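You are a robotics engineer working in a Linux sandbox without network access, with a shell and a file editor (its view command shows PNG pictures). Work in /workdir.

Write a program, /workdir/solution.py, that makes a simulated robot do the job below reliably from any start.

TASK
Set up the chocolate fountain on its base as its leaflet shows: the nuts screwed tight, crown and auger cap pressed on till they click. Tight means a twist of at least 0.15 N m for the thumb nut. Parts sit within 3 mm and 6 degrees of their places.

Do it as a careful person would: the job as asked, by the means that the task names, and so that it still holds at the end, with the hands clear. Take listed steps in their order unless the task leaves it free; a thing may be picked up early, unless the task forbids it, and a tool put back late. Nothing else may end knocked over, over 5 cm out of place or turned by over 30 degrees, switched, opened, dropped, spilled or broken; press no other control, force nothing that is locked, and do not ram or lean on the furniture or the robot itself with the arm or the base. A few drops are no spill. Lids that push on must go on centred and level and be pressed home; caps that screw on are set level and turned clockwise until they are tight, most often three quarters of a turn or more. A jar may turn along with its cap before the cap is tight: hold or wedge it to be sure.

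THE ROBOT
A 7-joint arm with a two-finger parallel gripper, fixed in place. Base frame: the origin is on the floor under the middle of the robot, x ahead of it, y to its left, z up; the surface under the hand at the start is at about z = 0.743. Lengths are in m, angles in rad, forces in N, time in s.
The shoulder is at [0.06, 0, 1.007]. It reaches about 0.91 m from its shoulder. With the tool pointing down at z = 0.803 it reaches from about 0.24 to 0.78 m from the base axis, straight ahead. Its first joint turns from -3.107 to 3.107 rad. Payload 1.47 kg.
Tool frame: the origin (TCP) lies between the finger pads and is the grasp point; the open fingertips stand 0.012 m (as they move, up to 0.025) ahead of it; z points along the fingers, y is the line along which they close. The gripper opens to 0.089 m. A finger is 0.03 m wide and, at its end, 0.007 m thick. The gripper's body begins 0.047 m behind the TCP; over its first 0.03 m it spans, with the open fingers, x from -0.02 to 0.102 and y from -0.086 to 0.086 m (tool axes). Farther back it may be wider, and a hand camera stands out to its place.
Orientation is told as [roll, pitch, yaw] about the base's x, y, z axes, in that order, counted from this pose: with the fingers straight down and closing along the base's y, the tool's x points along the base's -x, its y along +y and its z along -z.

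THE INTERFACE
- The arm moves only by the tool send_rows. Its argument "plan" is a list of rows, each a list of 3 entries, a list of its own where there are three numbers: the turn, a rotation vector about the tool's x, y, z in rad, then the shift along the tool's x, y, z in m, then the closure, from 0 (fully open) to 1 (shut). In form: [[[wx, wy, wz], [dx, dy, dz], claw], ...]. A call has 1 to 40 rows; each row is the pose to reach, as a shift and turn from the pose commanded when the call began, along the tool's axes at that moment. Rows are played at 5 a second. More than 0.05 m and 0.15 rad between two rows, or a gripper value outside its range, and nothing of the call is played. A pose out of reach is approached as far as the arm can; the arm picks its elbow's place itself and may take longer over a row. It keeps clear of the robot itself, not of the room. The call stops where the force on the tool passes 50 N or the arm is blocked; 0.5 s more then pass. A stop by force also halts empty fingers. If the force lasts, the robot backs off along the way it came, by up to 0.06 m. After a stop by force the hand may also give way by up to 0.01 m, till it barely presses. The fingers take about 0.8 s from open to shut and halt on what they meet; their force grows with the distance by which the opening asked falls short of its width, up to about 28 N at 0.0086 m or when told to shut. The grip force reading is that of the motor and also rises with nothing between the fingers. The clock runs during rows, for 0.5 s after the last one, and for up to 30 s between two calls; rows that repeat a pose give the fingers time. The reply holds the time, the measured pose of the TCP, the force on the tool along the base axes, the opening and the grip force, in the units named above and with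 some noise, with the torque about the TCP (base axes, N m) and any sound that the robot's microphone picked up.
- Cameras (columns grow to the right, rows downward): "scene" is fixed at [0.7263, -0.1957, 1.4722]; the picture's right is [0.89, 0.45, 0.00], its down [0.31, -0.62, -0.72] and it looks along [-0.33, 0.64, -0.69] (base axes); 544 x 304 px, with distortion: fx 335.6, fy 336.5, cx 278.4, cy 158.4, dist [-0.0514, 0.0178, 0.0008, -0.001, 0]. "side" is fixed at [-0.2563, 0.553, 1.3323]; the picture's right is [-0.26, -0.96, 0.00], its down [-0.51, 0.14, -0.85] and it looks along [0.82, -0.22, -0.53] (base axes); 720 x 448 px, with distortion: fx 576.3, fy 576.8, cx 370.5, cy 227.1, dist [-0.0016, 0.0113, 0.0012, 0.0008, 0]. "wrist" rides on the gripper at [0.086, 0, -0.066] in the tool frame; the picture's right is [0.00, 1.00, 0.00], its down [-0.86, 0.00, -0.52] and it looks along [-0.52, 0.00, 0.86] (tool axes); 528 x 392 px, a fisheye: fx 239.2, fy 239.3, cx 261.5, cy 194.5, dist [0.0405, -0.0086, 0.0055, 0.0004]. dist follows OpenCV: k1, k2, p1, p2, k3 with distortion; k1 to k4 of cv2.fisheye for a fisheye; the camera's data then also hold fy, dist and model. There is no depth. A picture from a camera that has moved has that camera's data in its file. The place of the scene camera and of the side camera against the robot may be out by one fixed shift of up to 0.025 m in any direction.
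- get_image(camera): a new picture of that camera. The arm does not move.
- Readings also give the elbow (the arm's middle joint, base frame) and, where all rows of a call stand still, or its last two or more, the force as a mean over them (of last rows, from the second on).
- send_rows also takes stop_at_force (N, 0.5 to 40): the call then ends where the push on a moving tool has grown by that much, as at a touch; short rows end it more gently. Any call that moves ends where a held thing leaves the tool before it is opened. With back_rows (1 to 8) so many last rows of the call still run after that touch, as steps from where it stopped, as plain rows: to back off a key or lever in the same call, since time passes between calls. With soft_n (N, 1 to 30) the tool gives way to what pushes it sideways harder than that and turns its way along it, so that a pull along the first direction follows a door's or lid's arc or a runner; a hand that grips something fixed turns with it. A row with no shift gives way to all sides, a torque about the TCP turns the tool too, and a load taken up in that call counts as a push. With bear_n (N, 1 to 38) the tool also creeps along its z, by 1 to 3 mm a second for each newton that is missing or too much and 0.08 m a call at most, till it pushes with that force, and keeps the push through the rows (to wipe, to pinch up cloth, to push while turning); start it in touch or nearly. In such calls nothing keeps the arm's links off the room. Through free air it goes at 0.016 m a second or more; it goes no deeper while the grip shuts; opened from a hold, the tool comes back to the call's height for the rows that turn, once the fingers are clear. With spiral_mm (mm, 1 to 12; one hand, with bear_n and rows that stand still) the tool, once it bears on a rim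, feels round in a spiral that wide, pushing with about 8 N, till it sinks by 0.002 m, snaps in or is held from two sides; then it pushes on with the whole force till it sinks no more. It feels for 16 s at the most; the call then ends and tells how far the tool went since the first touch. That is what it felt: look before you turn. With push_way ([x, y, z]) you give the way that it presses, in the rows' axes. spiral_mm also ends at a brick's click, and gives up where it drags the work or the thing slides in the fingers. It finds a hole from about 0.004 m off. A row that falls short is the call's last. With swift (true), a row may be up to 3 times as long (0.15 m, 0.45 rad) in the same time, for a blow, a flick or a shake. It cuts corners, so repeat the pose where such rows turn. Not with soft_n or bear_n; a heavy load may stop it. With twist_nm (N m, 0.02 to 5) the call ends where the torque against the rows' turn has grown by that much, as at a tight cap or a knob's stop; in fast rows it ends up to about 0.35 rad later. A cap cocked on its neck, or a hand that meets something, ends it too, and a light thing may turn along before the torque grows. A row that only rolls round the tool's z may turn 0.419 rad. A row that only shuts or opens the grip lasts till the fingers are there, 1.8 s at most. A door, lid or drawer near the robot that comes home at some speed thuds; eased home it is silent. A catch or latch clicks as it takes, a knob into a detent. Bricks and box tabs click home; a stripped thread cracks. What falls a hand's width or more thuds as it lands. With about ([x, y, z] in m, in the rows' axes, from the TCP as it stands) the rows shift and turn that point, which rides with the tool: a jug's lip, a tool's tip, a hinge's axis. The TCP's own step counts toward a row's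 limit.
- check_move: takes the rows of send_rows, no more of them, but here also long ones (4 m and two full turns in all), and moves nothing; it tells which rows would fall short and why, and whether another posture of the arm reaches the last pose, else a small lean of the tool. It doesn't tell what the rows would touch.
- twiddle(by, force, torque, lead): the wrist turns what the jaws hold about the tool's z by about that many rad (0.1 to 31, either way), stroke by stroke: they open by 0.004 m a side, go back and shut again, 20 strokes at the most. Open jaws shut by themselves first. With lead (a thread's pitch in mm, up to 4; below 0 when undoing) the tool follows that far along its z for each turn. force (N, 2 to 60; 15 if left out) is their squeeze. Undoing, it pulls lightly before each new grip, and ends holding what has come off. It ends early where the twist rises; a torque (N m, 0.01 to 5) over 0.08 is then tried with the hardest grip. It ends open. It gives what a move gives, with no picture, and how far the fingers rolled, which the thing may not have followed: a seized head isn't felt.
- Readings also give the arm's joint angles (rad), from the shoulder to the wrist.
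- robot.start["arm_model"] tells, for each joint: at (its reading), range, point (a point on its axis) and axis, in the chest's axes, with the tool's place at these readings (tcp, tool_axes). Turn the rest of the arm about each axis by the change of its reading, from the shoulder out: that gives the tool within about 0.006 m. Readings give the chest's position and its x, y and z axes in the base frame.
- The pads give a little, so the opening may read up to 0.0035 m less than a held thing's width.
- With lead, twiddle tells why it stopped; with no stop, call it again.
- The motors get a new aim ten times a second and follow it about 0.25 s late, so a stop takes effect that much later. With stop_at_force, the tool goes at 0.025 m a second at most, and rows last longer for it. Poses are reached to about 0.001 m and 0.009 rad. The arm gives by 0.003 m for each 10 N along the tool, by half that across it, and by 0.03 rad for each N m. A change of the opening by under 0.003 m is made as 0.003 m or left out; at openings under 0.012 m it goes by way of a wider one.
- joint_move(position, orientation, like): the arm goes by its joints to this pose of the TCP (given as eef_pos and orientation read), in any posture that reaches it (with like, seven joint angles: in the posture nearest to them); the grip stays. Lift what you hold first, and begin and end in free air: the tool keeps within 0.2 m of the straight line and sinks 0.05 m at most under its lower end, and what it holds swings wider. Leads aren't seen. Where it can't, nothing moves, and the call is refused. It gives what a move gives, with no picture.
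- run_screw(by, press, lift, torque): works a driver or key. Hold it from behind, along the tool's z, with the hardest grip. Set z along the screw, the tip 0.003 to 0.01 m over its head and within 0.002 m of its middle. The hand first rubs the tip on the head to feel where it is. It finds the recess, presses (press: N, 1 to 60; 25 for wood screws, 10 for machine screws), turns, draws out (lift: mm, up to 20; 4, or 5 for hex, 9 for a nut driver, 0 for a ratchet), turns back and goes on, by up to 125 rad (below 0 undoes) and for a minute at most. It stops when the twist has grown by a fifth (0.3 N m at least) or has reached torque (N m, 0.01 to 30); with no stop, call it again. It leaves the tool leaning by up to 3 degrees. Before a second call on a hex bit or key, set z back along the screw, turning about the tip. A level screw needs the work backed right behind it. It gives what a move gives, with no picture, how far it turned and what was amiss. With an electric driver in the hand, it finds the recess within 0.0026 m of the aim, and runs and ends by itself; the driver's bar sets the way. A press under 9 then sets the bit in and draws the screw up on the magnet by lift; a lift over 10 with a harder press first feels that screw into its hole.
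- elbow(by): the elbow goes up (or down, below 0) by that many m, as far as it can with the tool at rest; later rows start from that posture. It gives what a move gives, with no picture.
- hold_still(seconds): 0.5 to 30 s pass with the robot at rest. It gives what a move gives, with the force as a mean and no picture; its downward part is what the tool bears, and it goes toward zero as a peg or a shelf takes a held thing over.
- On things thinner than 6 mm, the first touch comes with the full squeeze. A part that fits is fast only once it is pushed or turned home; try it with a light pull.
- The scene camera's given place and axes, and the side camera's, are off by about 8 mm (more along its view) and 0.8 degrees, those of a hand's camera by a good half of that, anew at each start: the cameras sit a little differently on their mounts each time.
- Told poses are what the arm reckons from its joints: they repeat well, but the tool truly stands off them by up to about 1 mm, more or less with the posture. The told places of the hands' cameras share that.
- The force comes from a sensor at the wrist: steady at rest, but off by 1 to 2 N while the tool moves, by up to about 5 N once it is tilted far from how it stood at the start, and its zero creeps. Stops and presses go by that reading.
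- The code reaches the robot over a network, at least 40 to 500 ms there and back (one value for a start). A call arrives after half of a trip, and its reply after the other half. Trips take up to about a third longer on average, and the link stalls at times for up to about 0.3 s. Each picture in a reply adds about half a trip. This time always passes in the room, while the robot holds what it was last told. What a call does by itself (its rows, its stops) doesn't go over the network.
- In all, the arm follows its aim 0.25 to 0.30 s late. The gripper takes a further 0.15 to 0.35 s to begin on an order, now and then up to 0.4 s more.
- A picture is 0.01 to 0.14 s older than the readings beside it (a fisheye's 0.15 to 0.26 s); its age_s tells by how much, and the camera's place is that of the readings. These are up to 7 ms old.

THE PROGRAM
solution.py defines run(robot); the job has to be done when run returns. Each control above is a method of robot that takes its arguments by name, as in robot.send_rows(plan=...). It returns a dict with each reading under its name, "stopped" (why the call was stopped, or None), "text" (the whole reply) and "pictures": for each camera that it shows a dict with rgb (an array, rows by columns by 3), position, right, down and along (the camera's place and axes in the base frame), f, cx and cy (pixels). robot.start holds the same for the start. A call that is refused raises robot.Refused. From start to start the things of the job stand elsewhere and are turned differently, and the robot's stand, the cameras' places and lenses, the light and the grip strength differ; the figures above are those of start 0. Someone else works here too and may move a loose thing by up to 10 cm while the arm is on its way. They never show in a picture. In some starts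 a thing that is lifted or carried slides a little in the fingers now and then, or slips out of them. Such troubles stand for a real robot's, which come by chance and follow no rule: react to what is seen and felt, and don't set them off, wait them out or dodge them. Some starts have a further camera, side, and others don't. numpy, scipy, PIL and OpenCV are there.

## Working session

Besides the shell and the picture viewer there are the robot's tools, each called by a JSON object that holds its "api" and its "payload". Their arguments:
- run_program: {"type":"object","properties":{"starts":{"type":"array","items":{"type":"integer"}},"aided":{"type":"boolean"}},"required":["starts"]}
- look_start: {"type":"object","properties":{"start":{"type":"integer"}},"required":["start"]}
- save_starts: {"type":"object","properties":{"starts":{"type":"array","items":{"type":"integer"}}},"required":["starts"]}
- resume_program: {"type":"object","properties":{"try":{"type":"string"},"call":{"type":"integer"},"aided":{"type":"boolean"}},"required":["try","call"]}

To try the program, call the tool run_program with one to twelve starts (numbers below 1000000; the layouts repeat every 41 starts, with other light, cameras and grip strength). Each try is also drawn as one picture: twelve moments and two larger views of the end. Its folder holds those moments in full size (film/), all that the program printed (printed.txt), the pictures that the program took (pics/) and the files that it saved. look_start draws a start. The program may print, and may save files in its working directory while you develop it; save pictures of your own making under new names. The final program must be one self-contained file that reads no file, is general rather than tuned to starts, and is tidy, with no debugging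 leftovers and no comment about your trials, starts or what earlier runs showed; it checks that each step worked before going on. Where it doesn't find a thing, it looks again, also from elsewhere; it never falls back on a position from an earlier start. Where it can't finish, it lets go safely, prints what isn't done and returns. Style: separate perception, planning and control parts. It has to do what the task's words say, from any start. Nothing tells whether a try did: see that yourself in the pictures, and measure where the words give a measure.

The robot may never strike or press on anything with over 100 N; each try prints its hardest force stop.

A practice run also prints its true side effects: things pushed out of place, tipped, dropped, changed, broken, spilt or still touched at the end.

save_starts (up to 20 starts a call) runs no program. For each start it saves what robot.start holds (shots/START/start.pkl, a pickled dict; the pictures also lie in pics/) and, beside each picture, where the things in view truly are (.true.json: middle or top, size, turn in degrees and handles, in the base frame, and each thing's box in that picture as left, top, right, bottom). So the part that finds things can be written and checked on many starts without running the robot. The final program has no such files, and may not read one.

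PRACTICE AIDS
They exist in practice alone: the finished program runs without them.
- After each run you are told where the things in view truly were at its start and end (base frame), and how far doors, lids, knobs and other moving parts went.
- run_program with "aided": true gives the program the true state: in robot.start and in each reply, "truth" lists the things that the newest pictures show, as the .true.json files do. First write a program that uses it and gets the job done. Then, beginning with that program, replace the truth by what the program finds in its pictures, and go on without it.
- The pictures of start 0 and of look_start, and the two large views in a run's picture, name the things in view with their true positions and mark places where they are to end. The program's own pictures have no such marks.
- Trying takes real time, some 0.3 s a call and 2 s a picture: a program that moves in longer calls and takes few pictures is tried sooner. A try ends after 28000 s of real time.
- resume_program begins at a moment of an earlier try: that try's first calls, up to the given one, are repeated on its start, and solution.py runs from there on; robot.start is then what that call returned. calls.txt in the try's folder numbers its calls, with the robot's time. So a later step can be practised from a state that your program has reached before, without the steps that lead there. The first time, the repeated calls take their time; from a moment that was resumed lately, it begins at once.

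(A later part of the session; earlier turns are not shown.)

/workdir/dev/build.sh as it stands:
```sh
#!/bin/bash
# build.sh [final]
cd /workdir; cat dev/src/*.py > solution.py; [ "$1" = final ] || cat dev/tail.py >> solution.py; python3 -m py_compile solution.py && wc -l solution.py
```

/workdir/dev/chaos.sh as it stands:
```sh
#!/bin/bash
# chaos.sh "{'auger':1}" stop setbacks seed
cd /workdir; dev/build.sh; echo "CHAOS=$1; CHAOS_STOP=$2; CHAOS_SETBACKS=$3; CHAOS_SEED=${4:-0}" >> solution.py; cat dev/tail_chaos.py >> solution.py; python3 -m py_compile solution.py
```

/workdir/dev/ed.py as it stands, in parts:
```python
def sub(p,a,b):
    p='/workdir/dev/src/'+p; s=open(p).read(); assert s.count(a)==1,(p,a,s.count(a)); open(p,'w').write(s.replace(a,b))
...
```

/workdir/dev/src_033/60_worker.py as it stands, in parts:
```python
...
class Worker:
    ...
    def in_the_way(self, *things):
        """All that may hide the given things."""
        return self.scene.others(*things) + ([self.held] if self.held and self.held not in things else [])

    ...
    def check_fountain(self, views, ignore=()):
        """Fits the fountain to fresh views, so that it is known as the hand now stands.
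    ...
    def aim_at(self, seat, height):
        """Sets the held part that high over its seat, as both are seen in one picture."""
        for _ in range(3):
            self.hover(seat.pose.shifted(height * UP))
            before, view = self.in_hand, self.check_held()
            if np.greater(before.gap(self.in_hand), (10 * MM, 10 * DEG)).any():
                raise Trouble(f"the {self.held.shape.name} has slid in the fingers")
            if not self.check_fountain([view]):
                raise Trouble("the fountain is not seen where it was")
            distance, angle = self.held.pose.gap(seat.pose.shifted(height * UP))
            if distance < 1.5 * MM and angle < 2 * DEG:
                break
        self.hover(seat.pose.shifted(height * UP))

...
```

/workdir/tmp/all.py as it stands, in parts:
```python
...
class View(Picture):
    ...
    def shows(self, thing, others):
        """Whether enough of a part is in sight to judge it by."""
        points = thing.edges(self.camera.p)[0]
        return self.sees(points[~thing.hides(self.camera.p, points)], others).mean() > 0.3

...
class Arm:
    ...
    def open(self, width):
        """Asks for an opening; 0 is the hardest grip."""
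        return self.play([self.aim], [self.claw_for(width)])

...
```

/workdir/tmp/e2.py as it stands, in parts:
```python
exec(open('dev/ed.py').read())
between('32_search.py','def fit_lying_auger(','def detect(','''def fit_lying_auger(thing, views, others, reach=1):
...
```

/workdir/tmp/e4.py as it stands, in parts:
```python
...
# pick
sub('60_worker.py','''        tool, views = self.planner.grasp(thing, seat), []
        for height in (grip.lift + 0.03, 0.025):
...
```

```bash
cd /workdir && W=170 dev/L 034_start75 | sed -n '/CHAOS/,$p' | head -130
```

```text
 74 161.2 CHAOS ('auger', 12) 4 of 9
 75 163.2 TROUBLE bring the auger left the fingers
 75 163.2 > recover
 78 168.4 < recover cpu0
 78 168.4 > fit_next
 78 168.4 > survey [auger tower thumb nut thumb nut thumb nut crumb screen largest tier large tier small tier smallest tier crown auger cap]
 95 196.7 = fit_fountain <base [606.6 311.6 815. ] t0.0 y45.4 s0.55> -> <base [606.5 312. 814.7] t0.0 y44.9 s0.55> 0.5562
 95 196.7 = fit_fountain <base [606.9 311.4 815. ] t0.0 y45.4 s0.55> -> <base [606.5 312. 814.7] t0.0 y44.9 s0.55> 0.5561
 95 196.7 < survey [<base [606.5 312. 814.7] t0.0 y44.9 s0.55> <shaft seal [606.5 312. 814.7] t0.0 s0.78> <tower [461.8 474.3 742.3] t0.1 y-54.0 s0.55> <crumb scre
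 95 196.7 > fallen_onto seat[606.5 312. 824.7]
 95 196.7 < fallen_onto cpu0
 95 196.7 > pick <auger [541.6 404.6 853.7] t100.5 y87.6 s0.47> seat[606.5 312. 824.7]
 95 196.7 > come_down P[598.5 358. 943. ]h-39/28 0.0390
 95 196.7 < come_down cpu0
 99 236.5 = refit <auger [541.6 404.6 853.7] t100.5 y87.6 s0.47> -> <auger [541.8 405.3 851.9] t99.6 y87.2 s0.57> True
 104 244.3 = refit <auger [541.8 405.3 851.9] t99.6 y87.2 s0.57> -> <auger [542. 405. 852.3] t99.9 y88.1 s0.47> True
 106 250.7 > close_on <<run_path>.Grip object at 0x7f0f4c1b2c10>
 107 252.2 < close_on True cpu0
 110 256.1 = fit_held <auger [542. 405.1 912.6] t99.9 y88.1 s0.47> -> <auger [542.4 405. 913.5] t100.1 y87.9 s0.46> 0.4622
 110 256.1 > bring seat[606.5 312. 824.7]
 112 266.3 > lower_to seat[606.5 312. 824.7] 0.0200
 112 266.3 < lower_to h 19.6 cpu0
 115 269.0 = fit_held <auger [606.8 312.3 844.3] t0.2 y134.8 s0.46> -> <auger [601. 311.6 843.7] t12.0 y134.8 s0.53> 0.5261
 115 269.0 TROUBLE bring the auger has slid in the fingers
 115 269.0 > recover
 116 271.4 > lift_clear
 117 274.6 < lift_clear cpu0
 119 275.8 = fit_held <auger [600.9 311.5 995. ] t12.0 y134.8 s0.53> -> <auger [600.5 311.5 995.1] t12.2 y134.8 s0.54> 0.5387
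 119 275.8 > refind_fountain
 124 289.0 > untangle
 126 290.5 REFUSED joint_move it found no way there; nothing moved
 127 290.5 REFUSED joint_move it found no way there; nothing moved
 128 290.5 REFUSED joint_move it found no way there; nothing moved
 128 290.5 < untangle cpu0
 130 293.6 > untangle
 132 294.8 REFUSED joint_move it found no way there; nothing moved
 133 294.8 REFUSED joint_move it found no way there; nothing moved
 134 294.8 REFUSED joint_move it found no way there; nothing moved
 134 294.8 < untangle cpu0
 136 298.1 > untangle
 138 299.3 REFUSED joint_move it found no way there; nothing moved
 139 299.3 REFUSED joint_move it found no way there; nothing moved
 140 299.3 REFUSED joint_move it found no way there; nothing moved
 140 299.3 < untangle cpu0
 140 299.3 TROUBLE travel the arm does not get there: None
 142 304.6 > untangle
 144 307.5 REFUSED joint_move it found no way there; nothing moved
 145 307.5 REFUSED joint_move it found no way there; nothing moved
 146 307.5 REFUSED joint_move it found no way there; nothing moved
 146 307.5 < untangle cpu0
 152 316.1 = fit_fountain <base [606.5 312. 814.7] t0.0 y44.9 s0.55> -> <base [606.6 312.2 815.4] t0.0 y44.7 s0.55> 0.4799
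 152 316.1 = fit_fountain <base [606.6 312.2 814.7] t0.0 y44.9 s0.55> -> <base [606.6 312.2 815.4] t0.0 y44.7 s0.55> 0.4798
 152 316.1 < refind_fountain cpu3
 152 316.1 > put_down
 155 329.1 > release 0.0600
 157 332.4 < put_down cpu0
 157 332.4 < recover cpu3
 157 332.4 > fit_next
 157 332.4 > pick <auger [427.6 361.1 749.1] t19.4 y87.8 s0.54> seat[606.6 312.2 825.4]
 157 332.4 > come_down P[459.2 332.6 964.2]h-33/5 0.0390
 157 332.4 < come_down cpu0
 161 340.1 = GONE <auger [427.6 361.1 749.1] t19.4 y87.8 s0.54>
 161 340.1 TROUBLE pick a tall part is no longer where it was
 161 340.1 > recover
 164 345.4 < recover cpu0
 164 345.4 > fit_next
 164 345.4 > survey [auger tower thumb nut thumb nut thumb nut crumb screen largest tier large tier small tier smallest tier crown auger cap]
 182 372.6 > untangle
 184 380.3 < untangle cpu0
 190 389.8 = fit_fountain <base [606.6 312.2 815.4] t0.0 y44.7 s0.55> -> <base [606.2 312. 815.1] t0.0 y44.8 s0.55> 0.5922
 190 389.8 = fit_fountain <base [606.2 312. 815.4] t0.0 y44.7 s0.55> -> <base [606.2 312. 815.1] t0.0 y44.7 s0.55> 0.5924
 190 389.8 < survey [<base [606.2 312. 815.1] t0.0 y44.7 s0.55> <shaft seal [606.2 312. 815.1] t0.0 s0.78> <tower [461.9 474.3 742.4] t0.1 y-54.0 s0.56> <crumb scre
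 190 389.8 > fallen_onto seat[606.2 312. 825.1]
 190 389.8 < fallen_onto cpu0
 190 389.8 > pick <auger [434.6 355.4 755.9] t89.9 y21.8 s0.53> seat[606.2 312. 825.1]
 190 389.8 > come_down P[465.2 318.1 862.6]h-51/15 0.0390
 192 431.5 < come_down cpu0
 195 434.7 = refit <auger [434.6 355.4 755.9] t89.9 y21.8 s0.53> -> <auger [434.6 355.7 753.7] t88.3 y22.1 s0.57> True
 198 439.6 = refit <auger [434.6 355.7 753.7] t88.3 y22.1 s0.57> -> <auger [434.4 355.8 753.1] t87.5 y22.1 s0.43> True
 200 446.0 > close_on <<run_path>.Grip object at 0x7f0f4c1b2c10>
 201 447.3 < close_on True cpu0
 204 451.1 = fit_held <auger [434.3 355.5 812.5] t87.5 y22.1 s0.43> -> <auger [434.2 355.3 812. ] t87.3 y22.3 s0.45> 0.4509
 204 451.1 > put_down
 206 459.4 > release 0.0600
 208 462.7 < put_down cpu0
 208 462.7 > survey [auger tower thumb nut thumb nut thumb nut crumb screen largest tier large tier small tier smallest tier crown auger cap]
 224 491.3 = fit_fountain <base [606.2 312. 815.1] t0.0 y44.7 s0.55> -> <base [606.3 311.9 815.1] t0.0 y45.0 s0.55> 0.6003
 224 491.3 = fit_fountain <base [606.4 311.8 815.1] t0.0 y44.7 s0.55> -> <base [606.3 311.9 815.1] t0.0 y45.0 s0.55> 0.6007
 224 491.3 < survey [<base [606.3 311.9 815.1] t0.0 y45.0 s0.55> <shaft seal [606.3 311.9 815.1] t0.0 s0.78> <tower [462.1 474.3 742.2] t0.1 y-54.0 s0.58> <crumb scre
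 224 491.3 > pick <auger [397.5 350.4 756.5] t89.6 y155.9 s0.52> seat[606.3 311.9 825.1]
 224 491.3 > come_down P[449.9 307. 862.8]h-40/0 0.0390
 226 532.3 < come_down cpu0
 229 535.5 = refit <auger [397.5 350.4 756.5] t89.6 y155.9 s0.52> -> <auger [397. 350.7 754.1] t88.0 y119.9 s0.58> True
 232 540.5 = refit <auger [397. 350.7 754.1] t88.0 y119.9 s0.58> -> <auger [397.2 350.5 754.3] t87.7 y120.1 s0.44> True
 234 546.5 > close_on <<run_path>.Grip object at 0x7f0f4c1b2c10>
 235 547.9 < close_on True cpu0
 238 551.7 = fit_held <auger [397.3 349.8 814.3] t88.0 y119.7 s0.44> -> <auger [396.9 350.3 810.6] t87.0 y119.6 s0.52> 0.5180
 238 551.7 > bring seat[606.3 311.9 825.1]
 239 560.0 > lower_to seat[606.3 311.9 825.1] 0.0200
 239 560.0 < lower_to h 20.3 cpu0
 242 562.6 = fit_held <auger [606.2 311.8 845.5] t0.1 y-144.9 s0.52> -> <auger [605.8 311.2 845.6] t0.4 y-144.9 s0.40> 0.4041
 242 562.6 = fit_fountain <base [606.3 311.9 815.1] t0.0 y45.0 s0.55> -> <base [606.3 311.9 815.1] t0.0 y45.0 s0.55> 0.0000
 242 562.6 TROUBLE bring the fountain is not seen where it was
 242 562.6 > recover
 243 565.0 > lift_clear
 244 568.0 < lift_clear cpu0
 246 569.2 = fit_held <auger [605.1 311.9 994.2] t0.5 y-144.9 s0.40> -> <auger [605. 311.4 994.2] t0.8 y-144.9 s0.39> 0.3941
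 246 569.2 > refind_fountain
 252 585.7 = fit_fountain <base [606.3 311.9 815.1] t0.0 y45.0 s0.55> -> <base [606.3 312.2 815.2] t0.0 y44.9 s0.55> 0.4531
 252 585.7 = fit_fountain <base [606.3 312.2 815.1] t0.0 y45.0 s0.55> -> <base [606.3 312.2 815.2] t0.0 y44.9 s0.55> 0.4538
 252 585.7 < refind_fountain cpu3
 252 585.7 > put_down
 256 603.4 > release 0.0600
 258 606.6 < put_down cpu1
 258 606.6 < recover cpu3
 258 606.6 > fit_next
 258 606.6 > pick <auger [424.3 362.6 748. ] t22.7 y119.6 s0.39> seat[606.3 312.2 825.2]
 258 606.6 > come_down P[463.5 328.3 959.5]h102/35 0.0390
 258 606.6 < come_down cpu0
 262 618.0 = GONE <auger [424.3 362.6 748. ] t22.7 y119.6 s0.39>
 262 618.0 TROUBLE pick a tall part is no longer where it was
 262 618.0 > recover
 265 623.3 < recover cpu0
 265 623.3 > withdraw
 267 626.9 < withdraw cpu0
```

View /workdir/runs/034_start75/film.png

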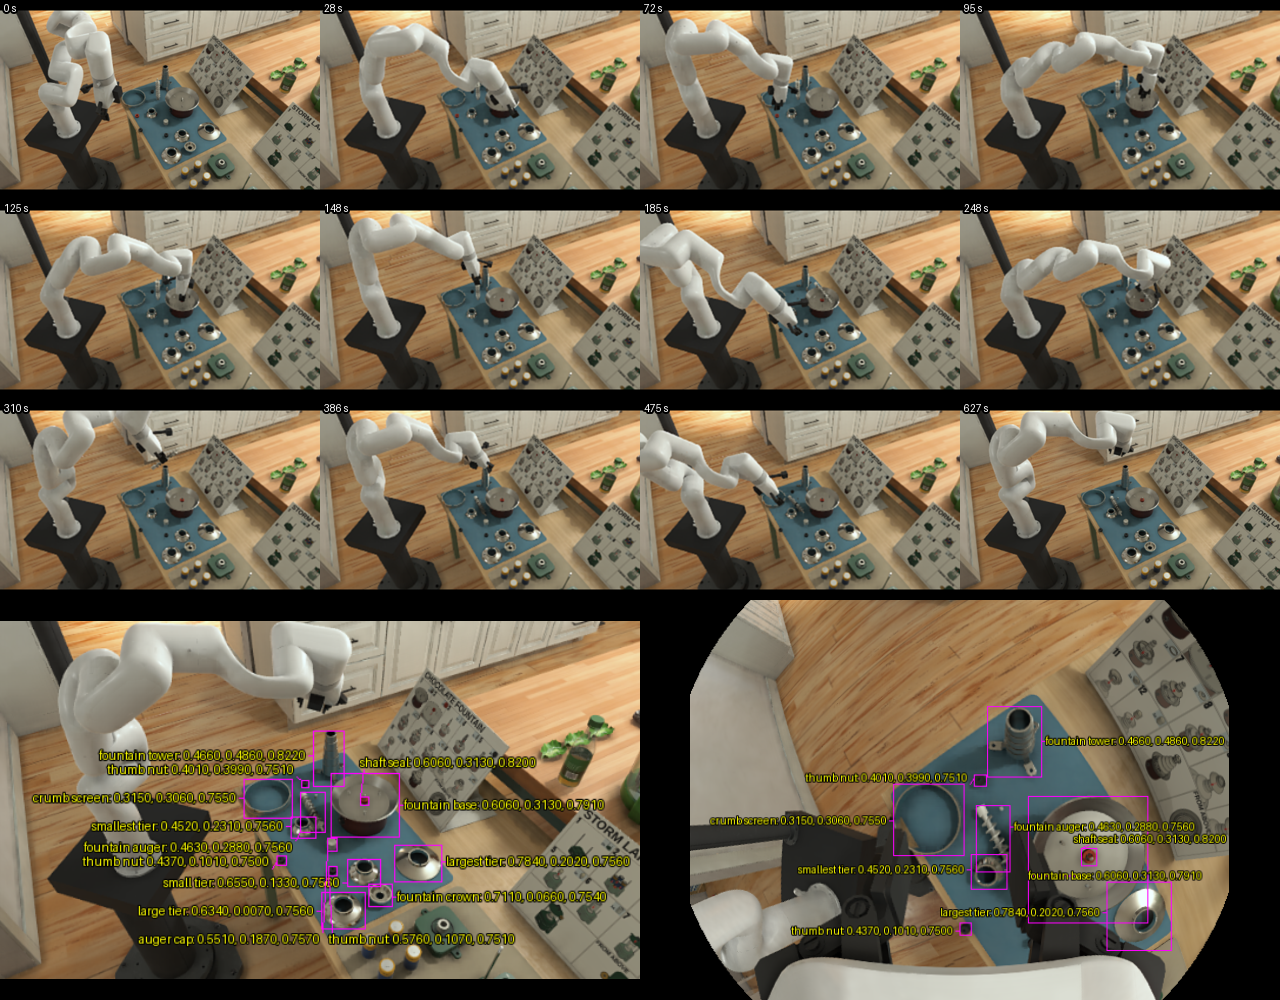

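```bash
cd /workdir && cat > tmp/e3.py <<'E'
exec(open('dev/ed.py').read())
sub('60_worker.py','''            if not self.check_fountain([view]):
                raise''','''            in_sight = any(view.shows(thing, self.in_the_way(thing)) for thing in self.scene.built)
            if not self.check_fountain([view]) and in_sight:
                raise''')
E
python3 tmp/e3.py; cat dev/src/41_kinematics.py dev/src/42_planner.py
```

```text
# ======================================================================================
# Planning
# ======================================================================================


class Kinematics:
    """The arm's joints, for many poses at once."""

    FREE = [0, 1, 3, 4, 5, 6]  # the third joint stays at zero, which keeps the elbow up

    def __init__(self, start):
        model = start["arm_model"]
        chest = Pose(start["chest position"], np.transpose(start["chest axes"]))
        self.at = np.array(model["at"])
        self.limits = np.array(model["range"])
        self.points = chest @ model["point"]
        self.axes = unit(np.array(model["axis"]) @ chest.R.T)
        self.tool = chest @ Pose(model["tcp"], np.transpose(model["tool_axes"]))
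        self.shoulder = self.points[0]

    def outward(self, point):
        """The heading from the shoulder to a point."""
        return heading_of(point - self.shoulder)

    def forward(self, joints):
        """Tool places, tool axes, joint axes and joint points for rows of joint angles."""
        R = np.tile(np.eye(3), (len(joints), 1, 1))
        shift = np.zeros((len(joints), 3))
        axes, points = [], []
        for i in range(7):
            axes.append(R @ self.axes[i])
            points.append(R @ self.points[i] + shift)
            turn = rotation(axes[i] * (joints[:, i:i + 1] - self.at[i]))
            R = turn @ R
            shift = np.einsum("nij,nj->ni", turn, shift - points[i]) + points[i]
        return R @ self.tool.p + shift, R @ self.tool.R, np.stack(axes, 1), np.stack(points, 1)

    def inverse(self, poses, near=None):
        """Joint angles for each pose, and how awkward they are (infinite if out of reach)."""
        places = np.array([pose.p for pose in poses])
        axes = np.array([pose.R for pose in poses])
        joints = self._seed(places, axes) if near is None else np.array(near, float)
        joints = np.broadcast_to(joints, (len(poses), 7)).copy()
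        for _ in range(30):
            p, R, joint_axes, joint_points = self.forward(joints)
            error = np.c_[places - p, 0.3 * rotation_vector(axes @ R.transpose(0, 2, 1))]
            if norm(error).max() < 1e-4:
                break
            jacobian = np.concatenate(
                [np.cross(joint_axes, p[:, None] - joint_points), 0.3 * joint_axes], 2)[:, self.FREE]
            step = np.linalg.solve(jacobian @ jacobian.transpose(0, 2, 1) + 1e-4 * np.eye(6),
                                   jacobian @ error[..., None])[..., 0]
            joints[:, self.FREE] += step / np.maximum(norm(step) / 0.5, 1)[:, None]
        if near is None:
            joints = wrap(joints)
        return joints, np.where(norm(error) < 5e-4, self._awkwardness(joints), np.inf)

    def plain(self, pose, joints):
        """The posture with the elbow up that stands in for the arm's true one at a pose."""
        seed = self._seed(pose.p[None], pose.R[None])
        seed[:, 3:] = joints[3:]
        near, cost = self.inverse([pose], seed)
        return (near if np.isfinite(cost[0]) else self.inverse([pose])[0])[0]

    def _seed(self, places, axes):
        joints = np.tile([0.0, 0.1, 0.0, 1.5, 0.0, 1.2, 0.0], (len(places), 1))
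        joints[:, 0] = self.outward(places - 0.2 * axes[:, :, 2])
        heading = heading_of(axes[:, :, 1]) + np.pi / 2
        joints[:, 6] = wrap(joints[:, 0] - heading)
        return joints

    def _awkwardness(self, joints):
        """Grows near a straight elbow, a straight wrist and the ends of the joints' ranges."""
        room = np.minimum(joints - self.limits[:, 0], self.limits[:, 1] - joints).min(1)
        elbow, wrist = joints[:, 3], joints[:, 5]
        cost = (np.clip((1.0 - elbow) / 0.3, 0, None) ** 2 + np.clip((0.6 - wrist) / 0.3, 0, None) ** 2
                + np.clip((0.4 - room) / 0.3, 0, None) ** 2 + 0.1 * joints[:, 4] ** 2)
        return np.where((room > 0.06) & (elbow > 0.68) & (wrist > 0.25), cost, np.inf)


def hand_points(width, spacing):
    """Points on the edges of the hand's boxes and on their forward faces."""
    points = []
    for low, high in hand_boxes(width):
        gap = spacing if high[2] > -0.05 else 1.6 * spacing
        ticks = [np.linspace(a, b, int((b - a) / gap) + 2) for a, b in zip(low, high)]
        grid = np.stack(np.meshgrid(*ticks), -1).reshape(-1, 3)
        points.append(grid[(np.isclose(grid, low) | np.isclose(grid, high)).any(1)])
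    return np.concatenate(points)


def part_points(shape):
    """Points round a part's outline and on its underside."""
    heights = np.linspace(shape.bottom, shape.top, int((shape.top - shape.bottom) / 0.02) + 2)
    radii = np.arange(0, shape.radius + MM, MM)
    points = [circle(radius, shape.bottom)[0][::4] for radius in np.arange(4 * MM, shape.radius - 5 * MM, 12 * MM)]
    for height in heights:
        inside = radii[shape.distance(np.outer(radii, [1, 0, 0]) + height * UP) <= 1.5 * MM]
        points.append(circle(inside.max(initial=0), height)[0][::4])
    return np.concatenate(points)


def righting_lean(axis):
    """The tool's lean at which a direction in the tool frame points up."""
    return np.arctan2(axis[0], -axis[2])


class Grip:
    """How a part is held between the pads, which lie along its axis. Lengths are in mm.

    `foot` is the height on the part at which the fingertips end, `wall` the radius of a wall
    that is pinched instead of the whole part, and `leans` the tool's angles to the part's axis.
    """

    def __init__(self, width, foot, leans, squeeze=0.0, wall=0.0, across=None, lift=40, release=9):
        self.width, self.foot, self.squeeze, self.wall, self.lift = MM * np.array([width, foot, squeeze, wall, lift])
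        self.leans, self.across = DEG * np.array(leans), across
        self.opening, self.release = self.width + 13 * MM, self.width + release * MM

    def variants(self, leans=None):
        """Tool poses in the part's frame, the preferred first."""
        for lean in self.leans if leans is None else leans:
            across = MM * (self.across or -18 * np.clip(lean / (52 * DEG), -1, 1))
            dip = (16 * MM + across * np.sign(lean)) * np.sin(abs(lean))
            axes = attitude(0, lean)
            for side in sorted({-self.wall, self.wall}):
                yield Pose([0, side, self.foot + dip] - axes @ [across, 0, tip_reach(self.width)], axes)

    def holds(self, width):
        return max(self.width - 5 * MM, EMPTY) < width < self.width + 2.5 * MM

    def centred(self, in_hand):
        """A part's pose in the tool frame, after the pads have squared and centred it."""
        axis = in_hand.axis
        squared = in_hand.turned(np.cross(axis, unit(axis * [1, 0, 1])), in_hand @ (self.foot * UP))
        return squared.shifted([0, self.wall * np.sign(squared.p[1]) - squared.p[1], 0])


GRIPS = {
    SEAL: Grip(22, 1.8, [0, 12, -12, -24, 24], squeeze=18.5),
    AUGER: Grip(26, 104, [15, 31, 0, 45, -15], lift=60),
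    TOWER: Grip(34, 137, [31, 15, 45, 0, 55]),
    NUT: Grip(21.5, 2.2, [-20], across=-5, release=6.5),
    SCREEN: Grip(3, 13.5, [45, 53], wall=68, release=7),
    TIERS[0]: Grip(55.5, 17.5, [55, 62]),
    TIERS[1]: Grip(51, 17.5, [55, 45, 62]),
    TIERS[2]: Grip(46.5, 17.5, [45, 55, 35]),
    TIERS[3]: Grip(42, 17.5, [35, 45, 25, 55]),
    CROWN: Grip(56, 8, [25, 10, 40, 0, -15]),
    CAP: Grip(25.5, 15.5, [25, 10, 40, 0, -15]),
}
HEADINGS = np.arange(0, 360, 10) * DEG
LEANS = (-30 * DEG, 65 * DEG)  # between these the hand clears the table
SPARE_LEANS = DEG * np.array([0, 15, -10, 30, -28, 42, 55])  # for parts that are hemmed in
RIM_OPENING = 19 * MM
ARM_STRETCH = 10 * MM  # how far the arm gives before the base starts to slide
PRESS_OPENING = 12.5 * MM
UPRIGHT_REACH = 0.657  # how far from the shoulder the hand can stand upright over the fountain
PIN_TOP = 172  # mm over the bowl's floor: the top of the seated auger


class Seat:
    """Where a part belongs on the base. Lengths are in mm over the bowl's floor.

    `stops` are the heights at which the part halts on its way down, to be aimed, and `slack`
    is how much too high it may be let go. It fits again after a turn by `period`, and the arm
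    needs `leeway` to turn it either way.
    """

    def __init__(self, base, shape, height, stops, slack=4, stud=None, period=0.0, leeway=0.0):
        self.base, self.shape, self.stud, self.period, self.leeway = base, shape, stud, period, leeway
        self.slack = slack * MM
        self.heights = MM * (np.array(stops) - height)
        self.place = Pose(height * MM * UP)
        if stud is not None:
            self.place = upright([0, 0, 0], stud) @ self.place.shifted([STUD_CIRCLE * MM, 0, 0])

    @property
    def pose(self):
        return self.base.pose @ self.place

    def turn(self, angle):
        self.place = self.place @ upright([0, 0, 0], angle)

    def holds(self, thing):
        offset, tolerance = thing.pose.p - self.pose.p, {AUGER: 4, NUT: 3}.get(self.shape, 2.3) * MM
        return norm(level(offset)) < 2.5 * MM and abs(offset[2]) < tolerance and thing.pose.tilt < 5 * DEG

    def is_under(self, thing):
        """Whether a part has been seen on this seat, if not right down on it."""
        return thing.share > 0.3 and norm(level(thing.pose.p - self.pose.p)) < 4 * MM


class Planner:
    """Chooses poses and ways that the arm can take and that touch nothing."""

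    def __init__(self, kinematics, scene):
        self.kinematics, self.scene = kinematics, scene

    def room(self, joints, points, ignore=()):
        """For each posture: the room that points on the tool, and the arm's links, have to the
        parts and the table, and to the surroundings."""
        p, R, axes, hinges = self.kinematics.forward(joints)
        links = np.stack([p - back * R[:, :, 2] for back in (0.2, 0.25)]
                         + [hinges[:, 4] - back * axes[:, 4] for back in (0, 0.07, 0.14, 0.21)]
                         + [hinges[:, 5] + side * axes[:, 5] for side in (-0.03, 0.03)], 1)
        cloud = np.concatenate([p[:, None] + points @ R.transpose(0, 2, 1), links], 1)
        radii = np.r_[np.zeros(len(points)), np.full(links.shape[1], 0.045)]
        to_parts = self.scene.distance(cloud, ignore)
        to_parts[:, len(points):] += np.where(to_parts[:, len(points):] > 0.055, 1, 0)
        return (to_parts - radii).min(1), (self.scene.surroundings(cloud) - radii + (radii > 0) * 0.02).min(1)

    def costs(self, tools, width, rises=(), ignore=(), margin=1.5 * MM):
        """How bad each tool pose is, with the poses straight above it; and its joint angles."""
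        joints, cost = self.kinematics.inverse(tools)
        above = joints
        for rise in rises:
            below = above
            above, more = self.kinematics.inverse([tool.shifted(rise * UP) for tool in tools], below)
            cost += np.where(np.abs(above - below).max(1) < 1.0, more / len(rises), np.inf)
        able = np.flatnonzero(np.isfinite(cost))
        if len(able):
            to_parts, to_surroundings = self.room(joints[able], hand_points(width, 7 * MM), ignore)
            cost[able] += np.where(to_parts > margin, np.clip(1 - (to_parts - margin) / 0.012, 0, None) ** 2 * 2, np.inf)
            cost[able] += np.clip(1 - to_surroundings / 0.015, 0, None) ** 2
        return cost, joints

    def best(self, tools, width, rises=(), ignore=(), extra=0.0, margin=1.5 * MM):
        """The index of the best tool pose."""
        cost = self.costs(tools, width, rises, ignore, margin)[0] + extra
        if not np.isfinite(cost.min()):
            raise Trouble("the hand cannot get there")
        return cost.argmin()

    def viewpoint(self, target, distance, slant, heading=None, ignore=()):
        """A tool pose from which the camera sees a point, looking `slant` off the vertical."""
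        outward = self.kinematics.outward(target)
        tools, extra = [], []
        for turn, change, back in itertools.product(np.arange(-165, 180, 15) * DEG, np.arange(-2, 3) * 9 * DEG, (1, 1.3)):
            sight = np.sin(slant + change) * direction(outward + turn) - np.cos(slant + change) * UP
            eye = target - back * distance * sight
            if any(other.hides(eye, target[None])[0] for other in self.scene.others(*ignore)
                   if norm(np.cross(sight, other.pose.p - eye)) < 0.2):
                continue
            axes = attitude(outward + turn, slant + change + CAMERA_PITCH - 12 * DEG)
            tools.append(Pose(eye - axes @ CAMERA_MOUNT.p, axes))
            wanted = 0.3 * turn ** 2 if heading is None else 2 * wrap(outward + turn - heading) ** 2
            extra.append(wanted + (change / (15 * DEG)) ** 2 + 5 * (back - 1))
        if not tools:
            raise Trouble("the place is hidden")
        return tools[self.best(tools, FULL_OPENING, extra=np.array(extra), margin=15 * MM)]

    def _placing_costs(self, seat, tool_on_part, turns, thing, margin):
        """How bad it is to put a part down turned by each angle."""
        width = GRIPS[seat.shape].release
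        rises = np.linspace(0, seat.heights[0], 3)[1:]
        return np.mean([self.costs([pose @ tool_on_part for pose in spun(seat.pose, turns + leeway)],
                                   width, rises, [thing], margin)[0]
                        for leeway in sorted({-seat.leeway, 0.0, seat.leeway})], 0)

    def _swing_costs(self, picks, places):
        """How bad it is to turn the hand between each tool pose of one list and each of another."""
        before, after = (np.array([wrap(heading_of(tool.R[:, 1]) + np.pi / 2 - self.kinematics.outward(tool.p))
                                   for tool in tools]) for tools in (picks, places))
        return (0.1 + 0.5 * np.sin(picks[0].tilt)) * np.abs(before[:, None] - after)

    def _picking_costs(self, thing, tools, near, unlike):
        """How bad each tool pose on a loose part is, also for the camera's sight on the way down."""
        grip = GRIPS[thing.shape]
        cost = self.costs(tools, grip.opening, [grip.lift, grip.lift + 0.03], [thing])[0]
        hand = hand_points(grip.opening, 14 * MM)  # even beside the mat, it should keep above the mat's top
        cost += [max(TABLE_Z - (tool @ hand)[:, 2].min(), 0) / MM for tool in tools]
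        eyes = np.array([tool @ CAMERA_MOUNT.p for tool in tools])
        spots = thing.pose @ circle(*thing.shape.marks[0])[0]
        close = [other for other in self.scene.others(thing) if norm(level(other.pose.p - thing.pose.p)) < 0.2]
        for spot, rise in itertools.product(spots[::len(spots) // 3 + 1], (0.025, grip.lift + 0.03)):
            cost += 1.5 * np.any([other.hides(spot, eyes + rise * UP) for other in close], 0)
        if near:
            cost += [3 * near.gap(tool)[1] + 20 * near.gap(tool)[0] for tool in tools]
        for tried in unlike:
            cost += [2 * np.exp(-norm(np.divide(tried.gap(tool), (0.03, 25 * DEG))) ** 2) for tool in tools]
        return cost

    def grasp(self, thing, seat=None, near=None, unlike=()):
        """The tool's pose on a loose part; if possible one in which it can also be put on its seat.

        A grasp is preferred that is like the pose `near`, and not like those in `unlike`.
        """
        if thing.toppled:
            return self._grasp_toppled(thing, near, unlike)
        grip = GRIPS[thing.shape]
        period = seat.period if seat and seat.period else HEADINGS[1]
        matching = np.where(np.abs(wrap(HEADINGS[:, None] - HEADINGS, period)) < DEG, 0, np.inf)
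        least, tool = np.inf, None
        for handicap, leans in ((0, grip.leans), (20, SPARE_LEANS)):
            for rank, variant in enumerate(grip.variants(leans) if least > handicap else ()):
                picks = [pose @ variant for pose in spun(thing.pose, HEADINGS)]
                cost = self._picking_costs(thing, picks, near, unlike) + handicap + 0.15 * rank
                if seat and cost.min() < least:
                    swings = self._swing_costs(picks, [pose @ variant for pose in spun(seat.pose, HEADINGS)])
                    placing = self._placing_costs(seat, variant, HEADINGS, thing, -0.5 * MM)
                    cost += np.minimum((matching + swings + placing).min(1), 50)
                if cost.min() < least:
                    least, tool = cost.min(), picks[cost.argmin()]
        if not tool:
            raise Trouble(f"the hand cannot get at the {thing.shape.name}")
        return tool

    def can_take(self, thing):
        try:
            self.grasp(thing)
        except Trouble:
            return False
        return True

    def first_to_take(self, things):
        """One of the things that the hand can get at, else a neighbour that hems the first one in."""
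        for thing in filter(self.can_take, things):
            return thing
        loose = self.scene.loose
        near = [other for other in loose if other not in things and norm(other.pose.p - things[0].pose.p) < 0.2]
        options = []
        for other in filter(self.can_take, near):
            self.scene.loose = [thing for thing in loose if thing is not other]
            gap = norm(other.pose.p - things[0].pose.p) - other.shape.radius - 0.3 * other.shape.top
            options.append((not self.can_take(things[0]), other.shape is AUGER, gap, other))
            self.scene.loose = loose
        return min(options, key=lambda option: option[:3])[3] if options else things[0]

    def _grasp_toppled(self, thing, near, unlike):
        """The tool's pose across a toppled part, such that leaning the hand stands it up best."""
        grip, pose = GRIPS[thing.shape], thing.pose
        waists = {NUT: [11], AUGER: [120, 100, 80, 60]}.get(thing.shape, [thing.shape.middle[2] / MM])
        turns = HEADINGS if pose.tilt > 165 * DEG else DEG * np.array([0, 15, 165, 180, 195, 345])
        tools, extra = [], []
        for waist, turn, lean, across in itertools.product(pose @ np.outer(waists, MM * UP), turns,
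                                                           DEG * np.array([-28, -20, -10, 0, 15, 30]),
                                                           MM * np.array([-8, 0, 7])):
            def corner_dip(lean):
                return 16 * MM * abs(np.sin(lean)) + across * np.sin(lean)

            height = waist[2] - thing.middle[2] + thing.shape.depth(pose.tilt) - 1.5 * MM
            axes, deep = attitude(heading_of(pose.axis) + turn, lean), min((height - corner_dip(lean)) / np.cos(lean), 9 * MM)
            if deep > 1 * MM:
                axis = pose.axis @ axes
                end = np.clip(righting_lean(axis), *LEANS)
                tools.append(Pose(waist - axes @ [across, 0, tip_reach(grip.width) - deep], axes))
                extra.append(abs(righting_lean(axis) - end) / (10 * DEG) + (corner_dip(end) - deep) / (6 * MM)
                             + 8 * abs(axis[1]) + abs(norm(waist - pose.p) - MM * waists[0]) / 0.04)
        cost = self._picking_costs(thing, tools, near, unlike) + extra if tools else [np.inf]
        if not np.isfinite(np.min(cost)):
            raise Trouble(f"the hand cannot get at the toppled {thing.shape.name}")
        return tools[np.argmin(cost)]

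    def turn_for(self, seat, in_hand, thing):
        """By how much to turn a seat, so that the arm can put the held part on it; None if it cannot."""
        turns, tool = np.arange(0, 2 * np.pi - DEG, seat.period or HEADINGS[1]), in_hand.inverse()
        cost = self._placing_costs(seat, tool, turns, thing, -3.5 * MM)
        cost += self._swing_costs([thing.pose @ tool], [pose @ tool for pose in spun(seat.pose, turns)])[0]
        return turns[cost.argmin()] if np.isfinite(cost.min()) else None

    def parking(self, thing, in_hand):
        """A tool pose that stands the held part on a roomy spot of the mat, as upright as may be."""
        x, y = np.meshgrid(np.arange(-0.24, 0.25, 0.015), np.arange(-0.14, 0.15, 0.015))
        spots = self.scene.mat @ np.c_[x.ravel(), y.ravel(), 0 * x.ravel()]
        room = np.min([norm(level(spots - other.middle)) - other.shape.radius for other in self.scene.things], 0)
        room = np.minimum(room - thing.shape.radius, 0.05) - 0.03 * np.abs(norm(level(spots - self.kinematics.shoulder)) - 0.48)
        order = [k for k in np.argsort(-room)[:20] if room[k] > 0]
        if not order:
            raise Trouble(f"there is no room for the {thing.shape.name}")
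        width, axes = GRIPS[thing.shape].release, attitude(0, np.clip(righting_lean(in_hand.axis), *LEANS))
        lowest = (np.r_[hand_points(width, 14 * MM), in_hand @ part_points(thing.shape)] @ axes[2]).min()
        tool = Pose(-level(axes @ (in_hand @ thing.shape.middle)) - lowest * UP, axes)
        tools = [upright(spots[k], heading) @ tool for k in order for heading in HEADINGS[::2]]
        return tools[self.best(tools, width, [0.04], extra=np.repeat(-100 * room[order], len(HEADINGS[::2])))]

    def fingertips_over(self, point, in_funnel=False):
        """A tool pose, as upright as may be, with the fingertips a little over a point.

        A leaning hand stands off, so that its push still goes through the point.
        """
        tools, extra = [], []
        for lean, heading in itertools.product(DEG * np.array([0, 1.5, 3, 5, 10, 15]), HEADINGS):
            axes, off = attitude(heading, lean), 14 * MM * lean if in_funnel else 12 * MM * bool(lean)
            tools.append(Pose(point + 8 * MM * UP - axes @ [-off, 0, tip_reach(PRESS_OPENING)], axes))
            extra.append(lean / DEG)
        return tools[self.best(tools, PRESS_OPENING, extra=np.array(extra), margin=-5 * MM)]

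    def stroke(self, stud):
        """The first and last heading between which the hand can turn a nut on a stud."""
        grip, headings = GRIPS[NUT], np.arange(52, -53, -4) * DEG
        tools = [pose @ next(grip.variants()) for pose in spun(stud, headings)]
        cost, joints = self.costs(tools, grip.release, [0.025], self.scene.things)
        first, best = 0, (0.0, 0.0)
        for last in range(len(headings)):
            if not np.isfinite(cost[last]):
                first = last + 1
            elif np.abs(joints[last] - joints[max(last - 1, first)]).max() > 0.4:
                first = last
            elif headings[first] - headings[last] > best[0] - best[1]:
                best = (headings[first], headings[last])
        return best

    def rim_path(self, angle, place):
        """Tool poses that pinch the bowl's rim and draw the base round and to a place.

        The turn is cut short if need be. Also gives the pose in which the base will end.
        """
        slope, options = 47.5 * DEG, []
        for heading, side in itertools.product(HEADINGS, (-1, 1)):
            out = direction(heading)
            along, across = -np.cos(slope) * out - np.sin(slope) * UP, side * np.cross(UP, out)
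            pinch = Pose(92 * MM * out + 20.5 * MM * UP - 5 * MM * along, np.c_[across, np.cross(along, across), along])
            stations = self._base_stations(out, angle, place)
            clear = pinch.shifted(-0.04 * along)
            stretch = ARM_STRETCH * unit(stations[-1].p - stations[0].p) * (abs(angle) < 15 * DEG)
            tools = [stations[0] @ clear] + [station @ pinch for station in stations[:-1]]
            tools += [stations[-1].shifted(stretch) @ pinch, stations[-1] @ clear]
            crowded = any(norm(level(thing.pose.p - station.p)) < 0.07 + thing.shape.radius
                          for thing in self.scene.loose for station in stations)
            options.append((tools, stations[-1], (norm(level(stations[-1].p - place)) / 0.02) ** 2 + 20 * crowded))
        cost, joints = self.costs([tool for option in options for tool in option[0]], RIM_OPENING, [0.03], self.scene.built)
        smooth = np.abs(np.diff(joints.reshape(len(options), -1, 7), axis=1)).max((1, 2)) < 0.8
        cost = np.where(smooth, cost.reshape(len(options), -1).mean(1), np.inf) + [option[2] for option in options]
        if cost.min() > 8 and abs(angle) > 25 * DEG:
            return self.rim_path(0.75 * angle, place)
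        if not np.isfinite(cost.min()):
            raise Trouble("the base cannot be turned")
        return options[cost.argmin()][:2]

    def _base_stations(self, out, angle, place):
        """Poses of the base as it is drawn by the rim at `out`: it slides, turns, and slides again.

        Drawn sideways, it turns about a point on its other side; drawn in or out, it only slides.
        """
        base, pivot = self.scene.base.pose, -35 * MM * out
        turned = base.turned(angle * UP, base @ pivot)
        ways = np.array([base.R @ out, turned.R @ out])
        slides = np.clip(np.linalg.solve(ways @ ways.T + 0.15 * np.eye(2), ways @ (place - turned.p)), -0.03, 0.03)
        slid = base.shifted(slides[0] * ways[0])
        stations = [base] + [slid.turned(part * UP, slid @ pivot) for part in np.linspace(0, angle, 6)]
        return stations + [stations[-1].shifted(slides[1] * ways[1])]

    def resting_pose(self, tool, turn):
        """A high pose near the robot, that far round it from the tool."""
        joints = np.array([[self.kinematics.outward(tool.p) + turn, -0.2, 0, 1.6, 0, 1.35, 0]])
        p, R = self.kinematics.forward(joints)[:2]
        return Pose(p[0], R[0]), joints[0]

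    def route(self, start, start_joints, goal, width, held=None):
        """Poses from start to goal: straight up, over by the joints, and straight down."""
        points = hand_points(width, 14 * MM)
        if held:
            points = np.r_[points, start.inverse() @ (held.pose @ part_points(held.shape))]
        goal_joints, cost = self.kinematics.inverse([goal])
        if not np.isfinite(cost[0]):
            raise Trouble("the hand cannot get there")
        rises = [0, 0.02, 0.05, 0.09, 0.14, 0.19, 0.24, 0.30, 0.36]
        ups = self._column(start, self.kinematics.plain(start, start_joints), rises)
        downs = self._column(goal, goal_joints[0], rises)
        ends = np.minimum(*self.room(np.array([ups[0], downs[0]]), points))
        best = (-np.inf, None)
        pairs = sorted(itertools.product(range(len(ups)), range(len(downs))),
                       key=lambda pair: max(start.p[2] + rises[pair[0]], goal.p[2] + rises[pair[1]]) + 0.004 * sum(pair))
        for detour, (a, b) in itertools.product((None, self._arch, self._retreat), pairs):
            path = self._between([ups[a]] + ([detour(ups[a], downs[b])] if detour else []) + [downs[b]])
            path, tilt = self._kept_upright(path, held.pose.axis @ start.R) if held else (path, 0.0)
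            places = self.kinematics.forward(path)[0]
            needed = np.minimum(0.022, np.minimum(
                ends[0] - 2 * MM + 0.5 * norm(places - start.p), ends[1] - 2 * MM + 0.5 * norm(places - goal.p)))
            spare = min((np.minimum(*self.room(path, points)) - needed).min(), 0.0)
            if spare > -0.012 and spare - 0.02 * tilt > best[0]:
                best = (spare - 0.02 * tilt, (a, b, path))
            if best[0] == 0:
                break
        if best[1] is None:
            raise Trouble("there is no free way")
        a, b, path = best[1]
        over = [Pose(p, R) for p, R in zip(*self.kinematics.forward(path)[:2])]
        corners = [start] + 2 * [start.shifted(rises[a] * UP)] + over[1:-1] + [goal.shifted(rises[b] * UP), goal]
        return [pose for here, there in itertools.pairwise(corners) for pose in line(here, there, 0.045, 0.14)]

    def _column(self, tool, joints, rises):
        """Postures for a pose and those above it, as far up as the arm reaches."""
        column = [joints]
        for rise in rises[1:]:
            joints, cost = self.kinematics.inverse([tool.shifted(rise * UP)], column[-1])
            if not np.isfinite(cost[0]):
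                break
            column.append(joints[0])
        return column

    def _kept_upright(self, path, axis):
        """Bends a path, so that a held part tilts little more on the way than at the ends.

        Where the arm cannot do that, the path stays. Also gives the tilt that is then too much.
        """
        p, R = self.kinematics.forward(path)[:2]
        tilts = np.arccos(np.clip((R @ axis)[:, 2], -1, 1))
        excess = np.clip(tilts - max(tilts[0], tilts[-1]) - 8 * DEG, 0, None)
        if not excess.any():
            return path, 0.0
        righted = rotation(excess[:, None] * unit(np.cross(R @ axis, UP))) @ R
        joints, cost = self.kinematics.inverse([Pose(*pose) for pose in zip(p, righted)], path)
        if np.isfinite(cost[excess > 0]).all() and np.abs(np.diff(joints, axis=0)).max() < 0.5:
            return joints, 0.0
        return path, excess.max()

    def _arch(self, a, b):
        """A posture half way between two others, a little higher than both and nearer to the robot."""
        middle = (a + b) / 2
        p, R = self.kinematics.forward(np.array([middle, a, b]))[:2]
        top = p[0] + (p[1:, 2].max() + 0.02 - p[0, 2]) * UP - 0.05 * direction(self.kinematics.outward(p[0]))
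        joints, cost = self.kinematics.inverse([Pose(top, R[0])], middle)
        return joints[0] if np.isfinite(cost[0]) else middle

    @staticmethod
    def _retreat(a, b):
        """A high posture near the robot, half way between two others."""
        middle = (a + b) / 2
        return np.array([middle[0], -0.3, 0, 1.65, 0, 1.3, middle[6]])

    def _between(self, stations):
        path = [stations[0]]
        for a, b in itertools.pairwise(stations):
            p, R = self.kinematics.forward(np.linspace(a, b, 9))[:2]
            gaps = np.array([Pose(p[k], R[k]).gap(Pose(p[k + 1], R[k + 1])) for k in range(8)])
            path += list(np.linspace(a, b, int(8 * (gaps / [0.04, 0.125]).max()) + 2)[1:])
```

```bash
cd /workdir && dev/chaos.sh "{'shaft seal':.4,'thumb nut':.3,'crumb screen':.4,'largest tier':.35,'large tier':.35,'small tier':.35,'smallest tier':.35,'crown':.5,'auger cap':.6}" 13 6 1
```

```text
2553 solution.py
```

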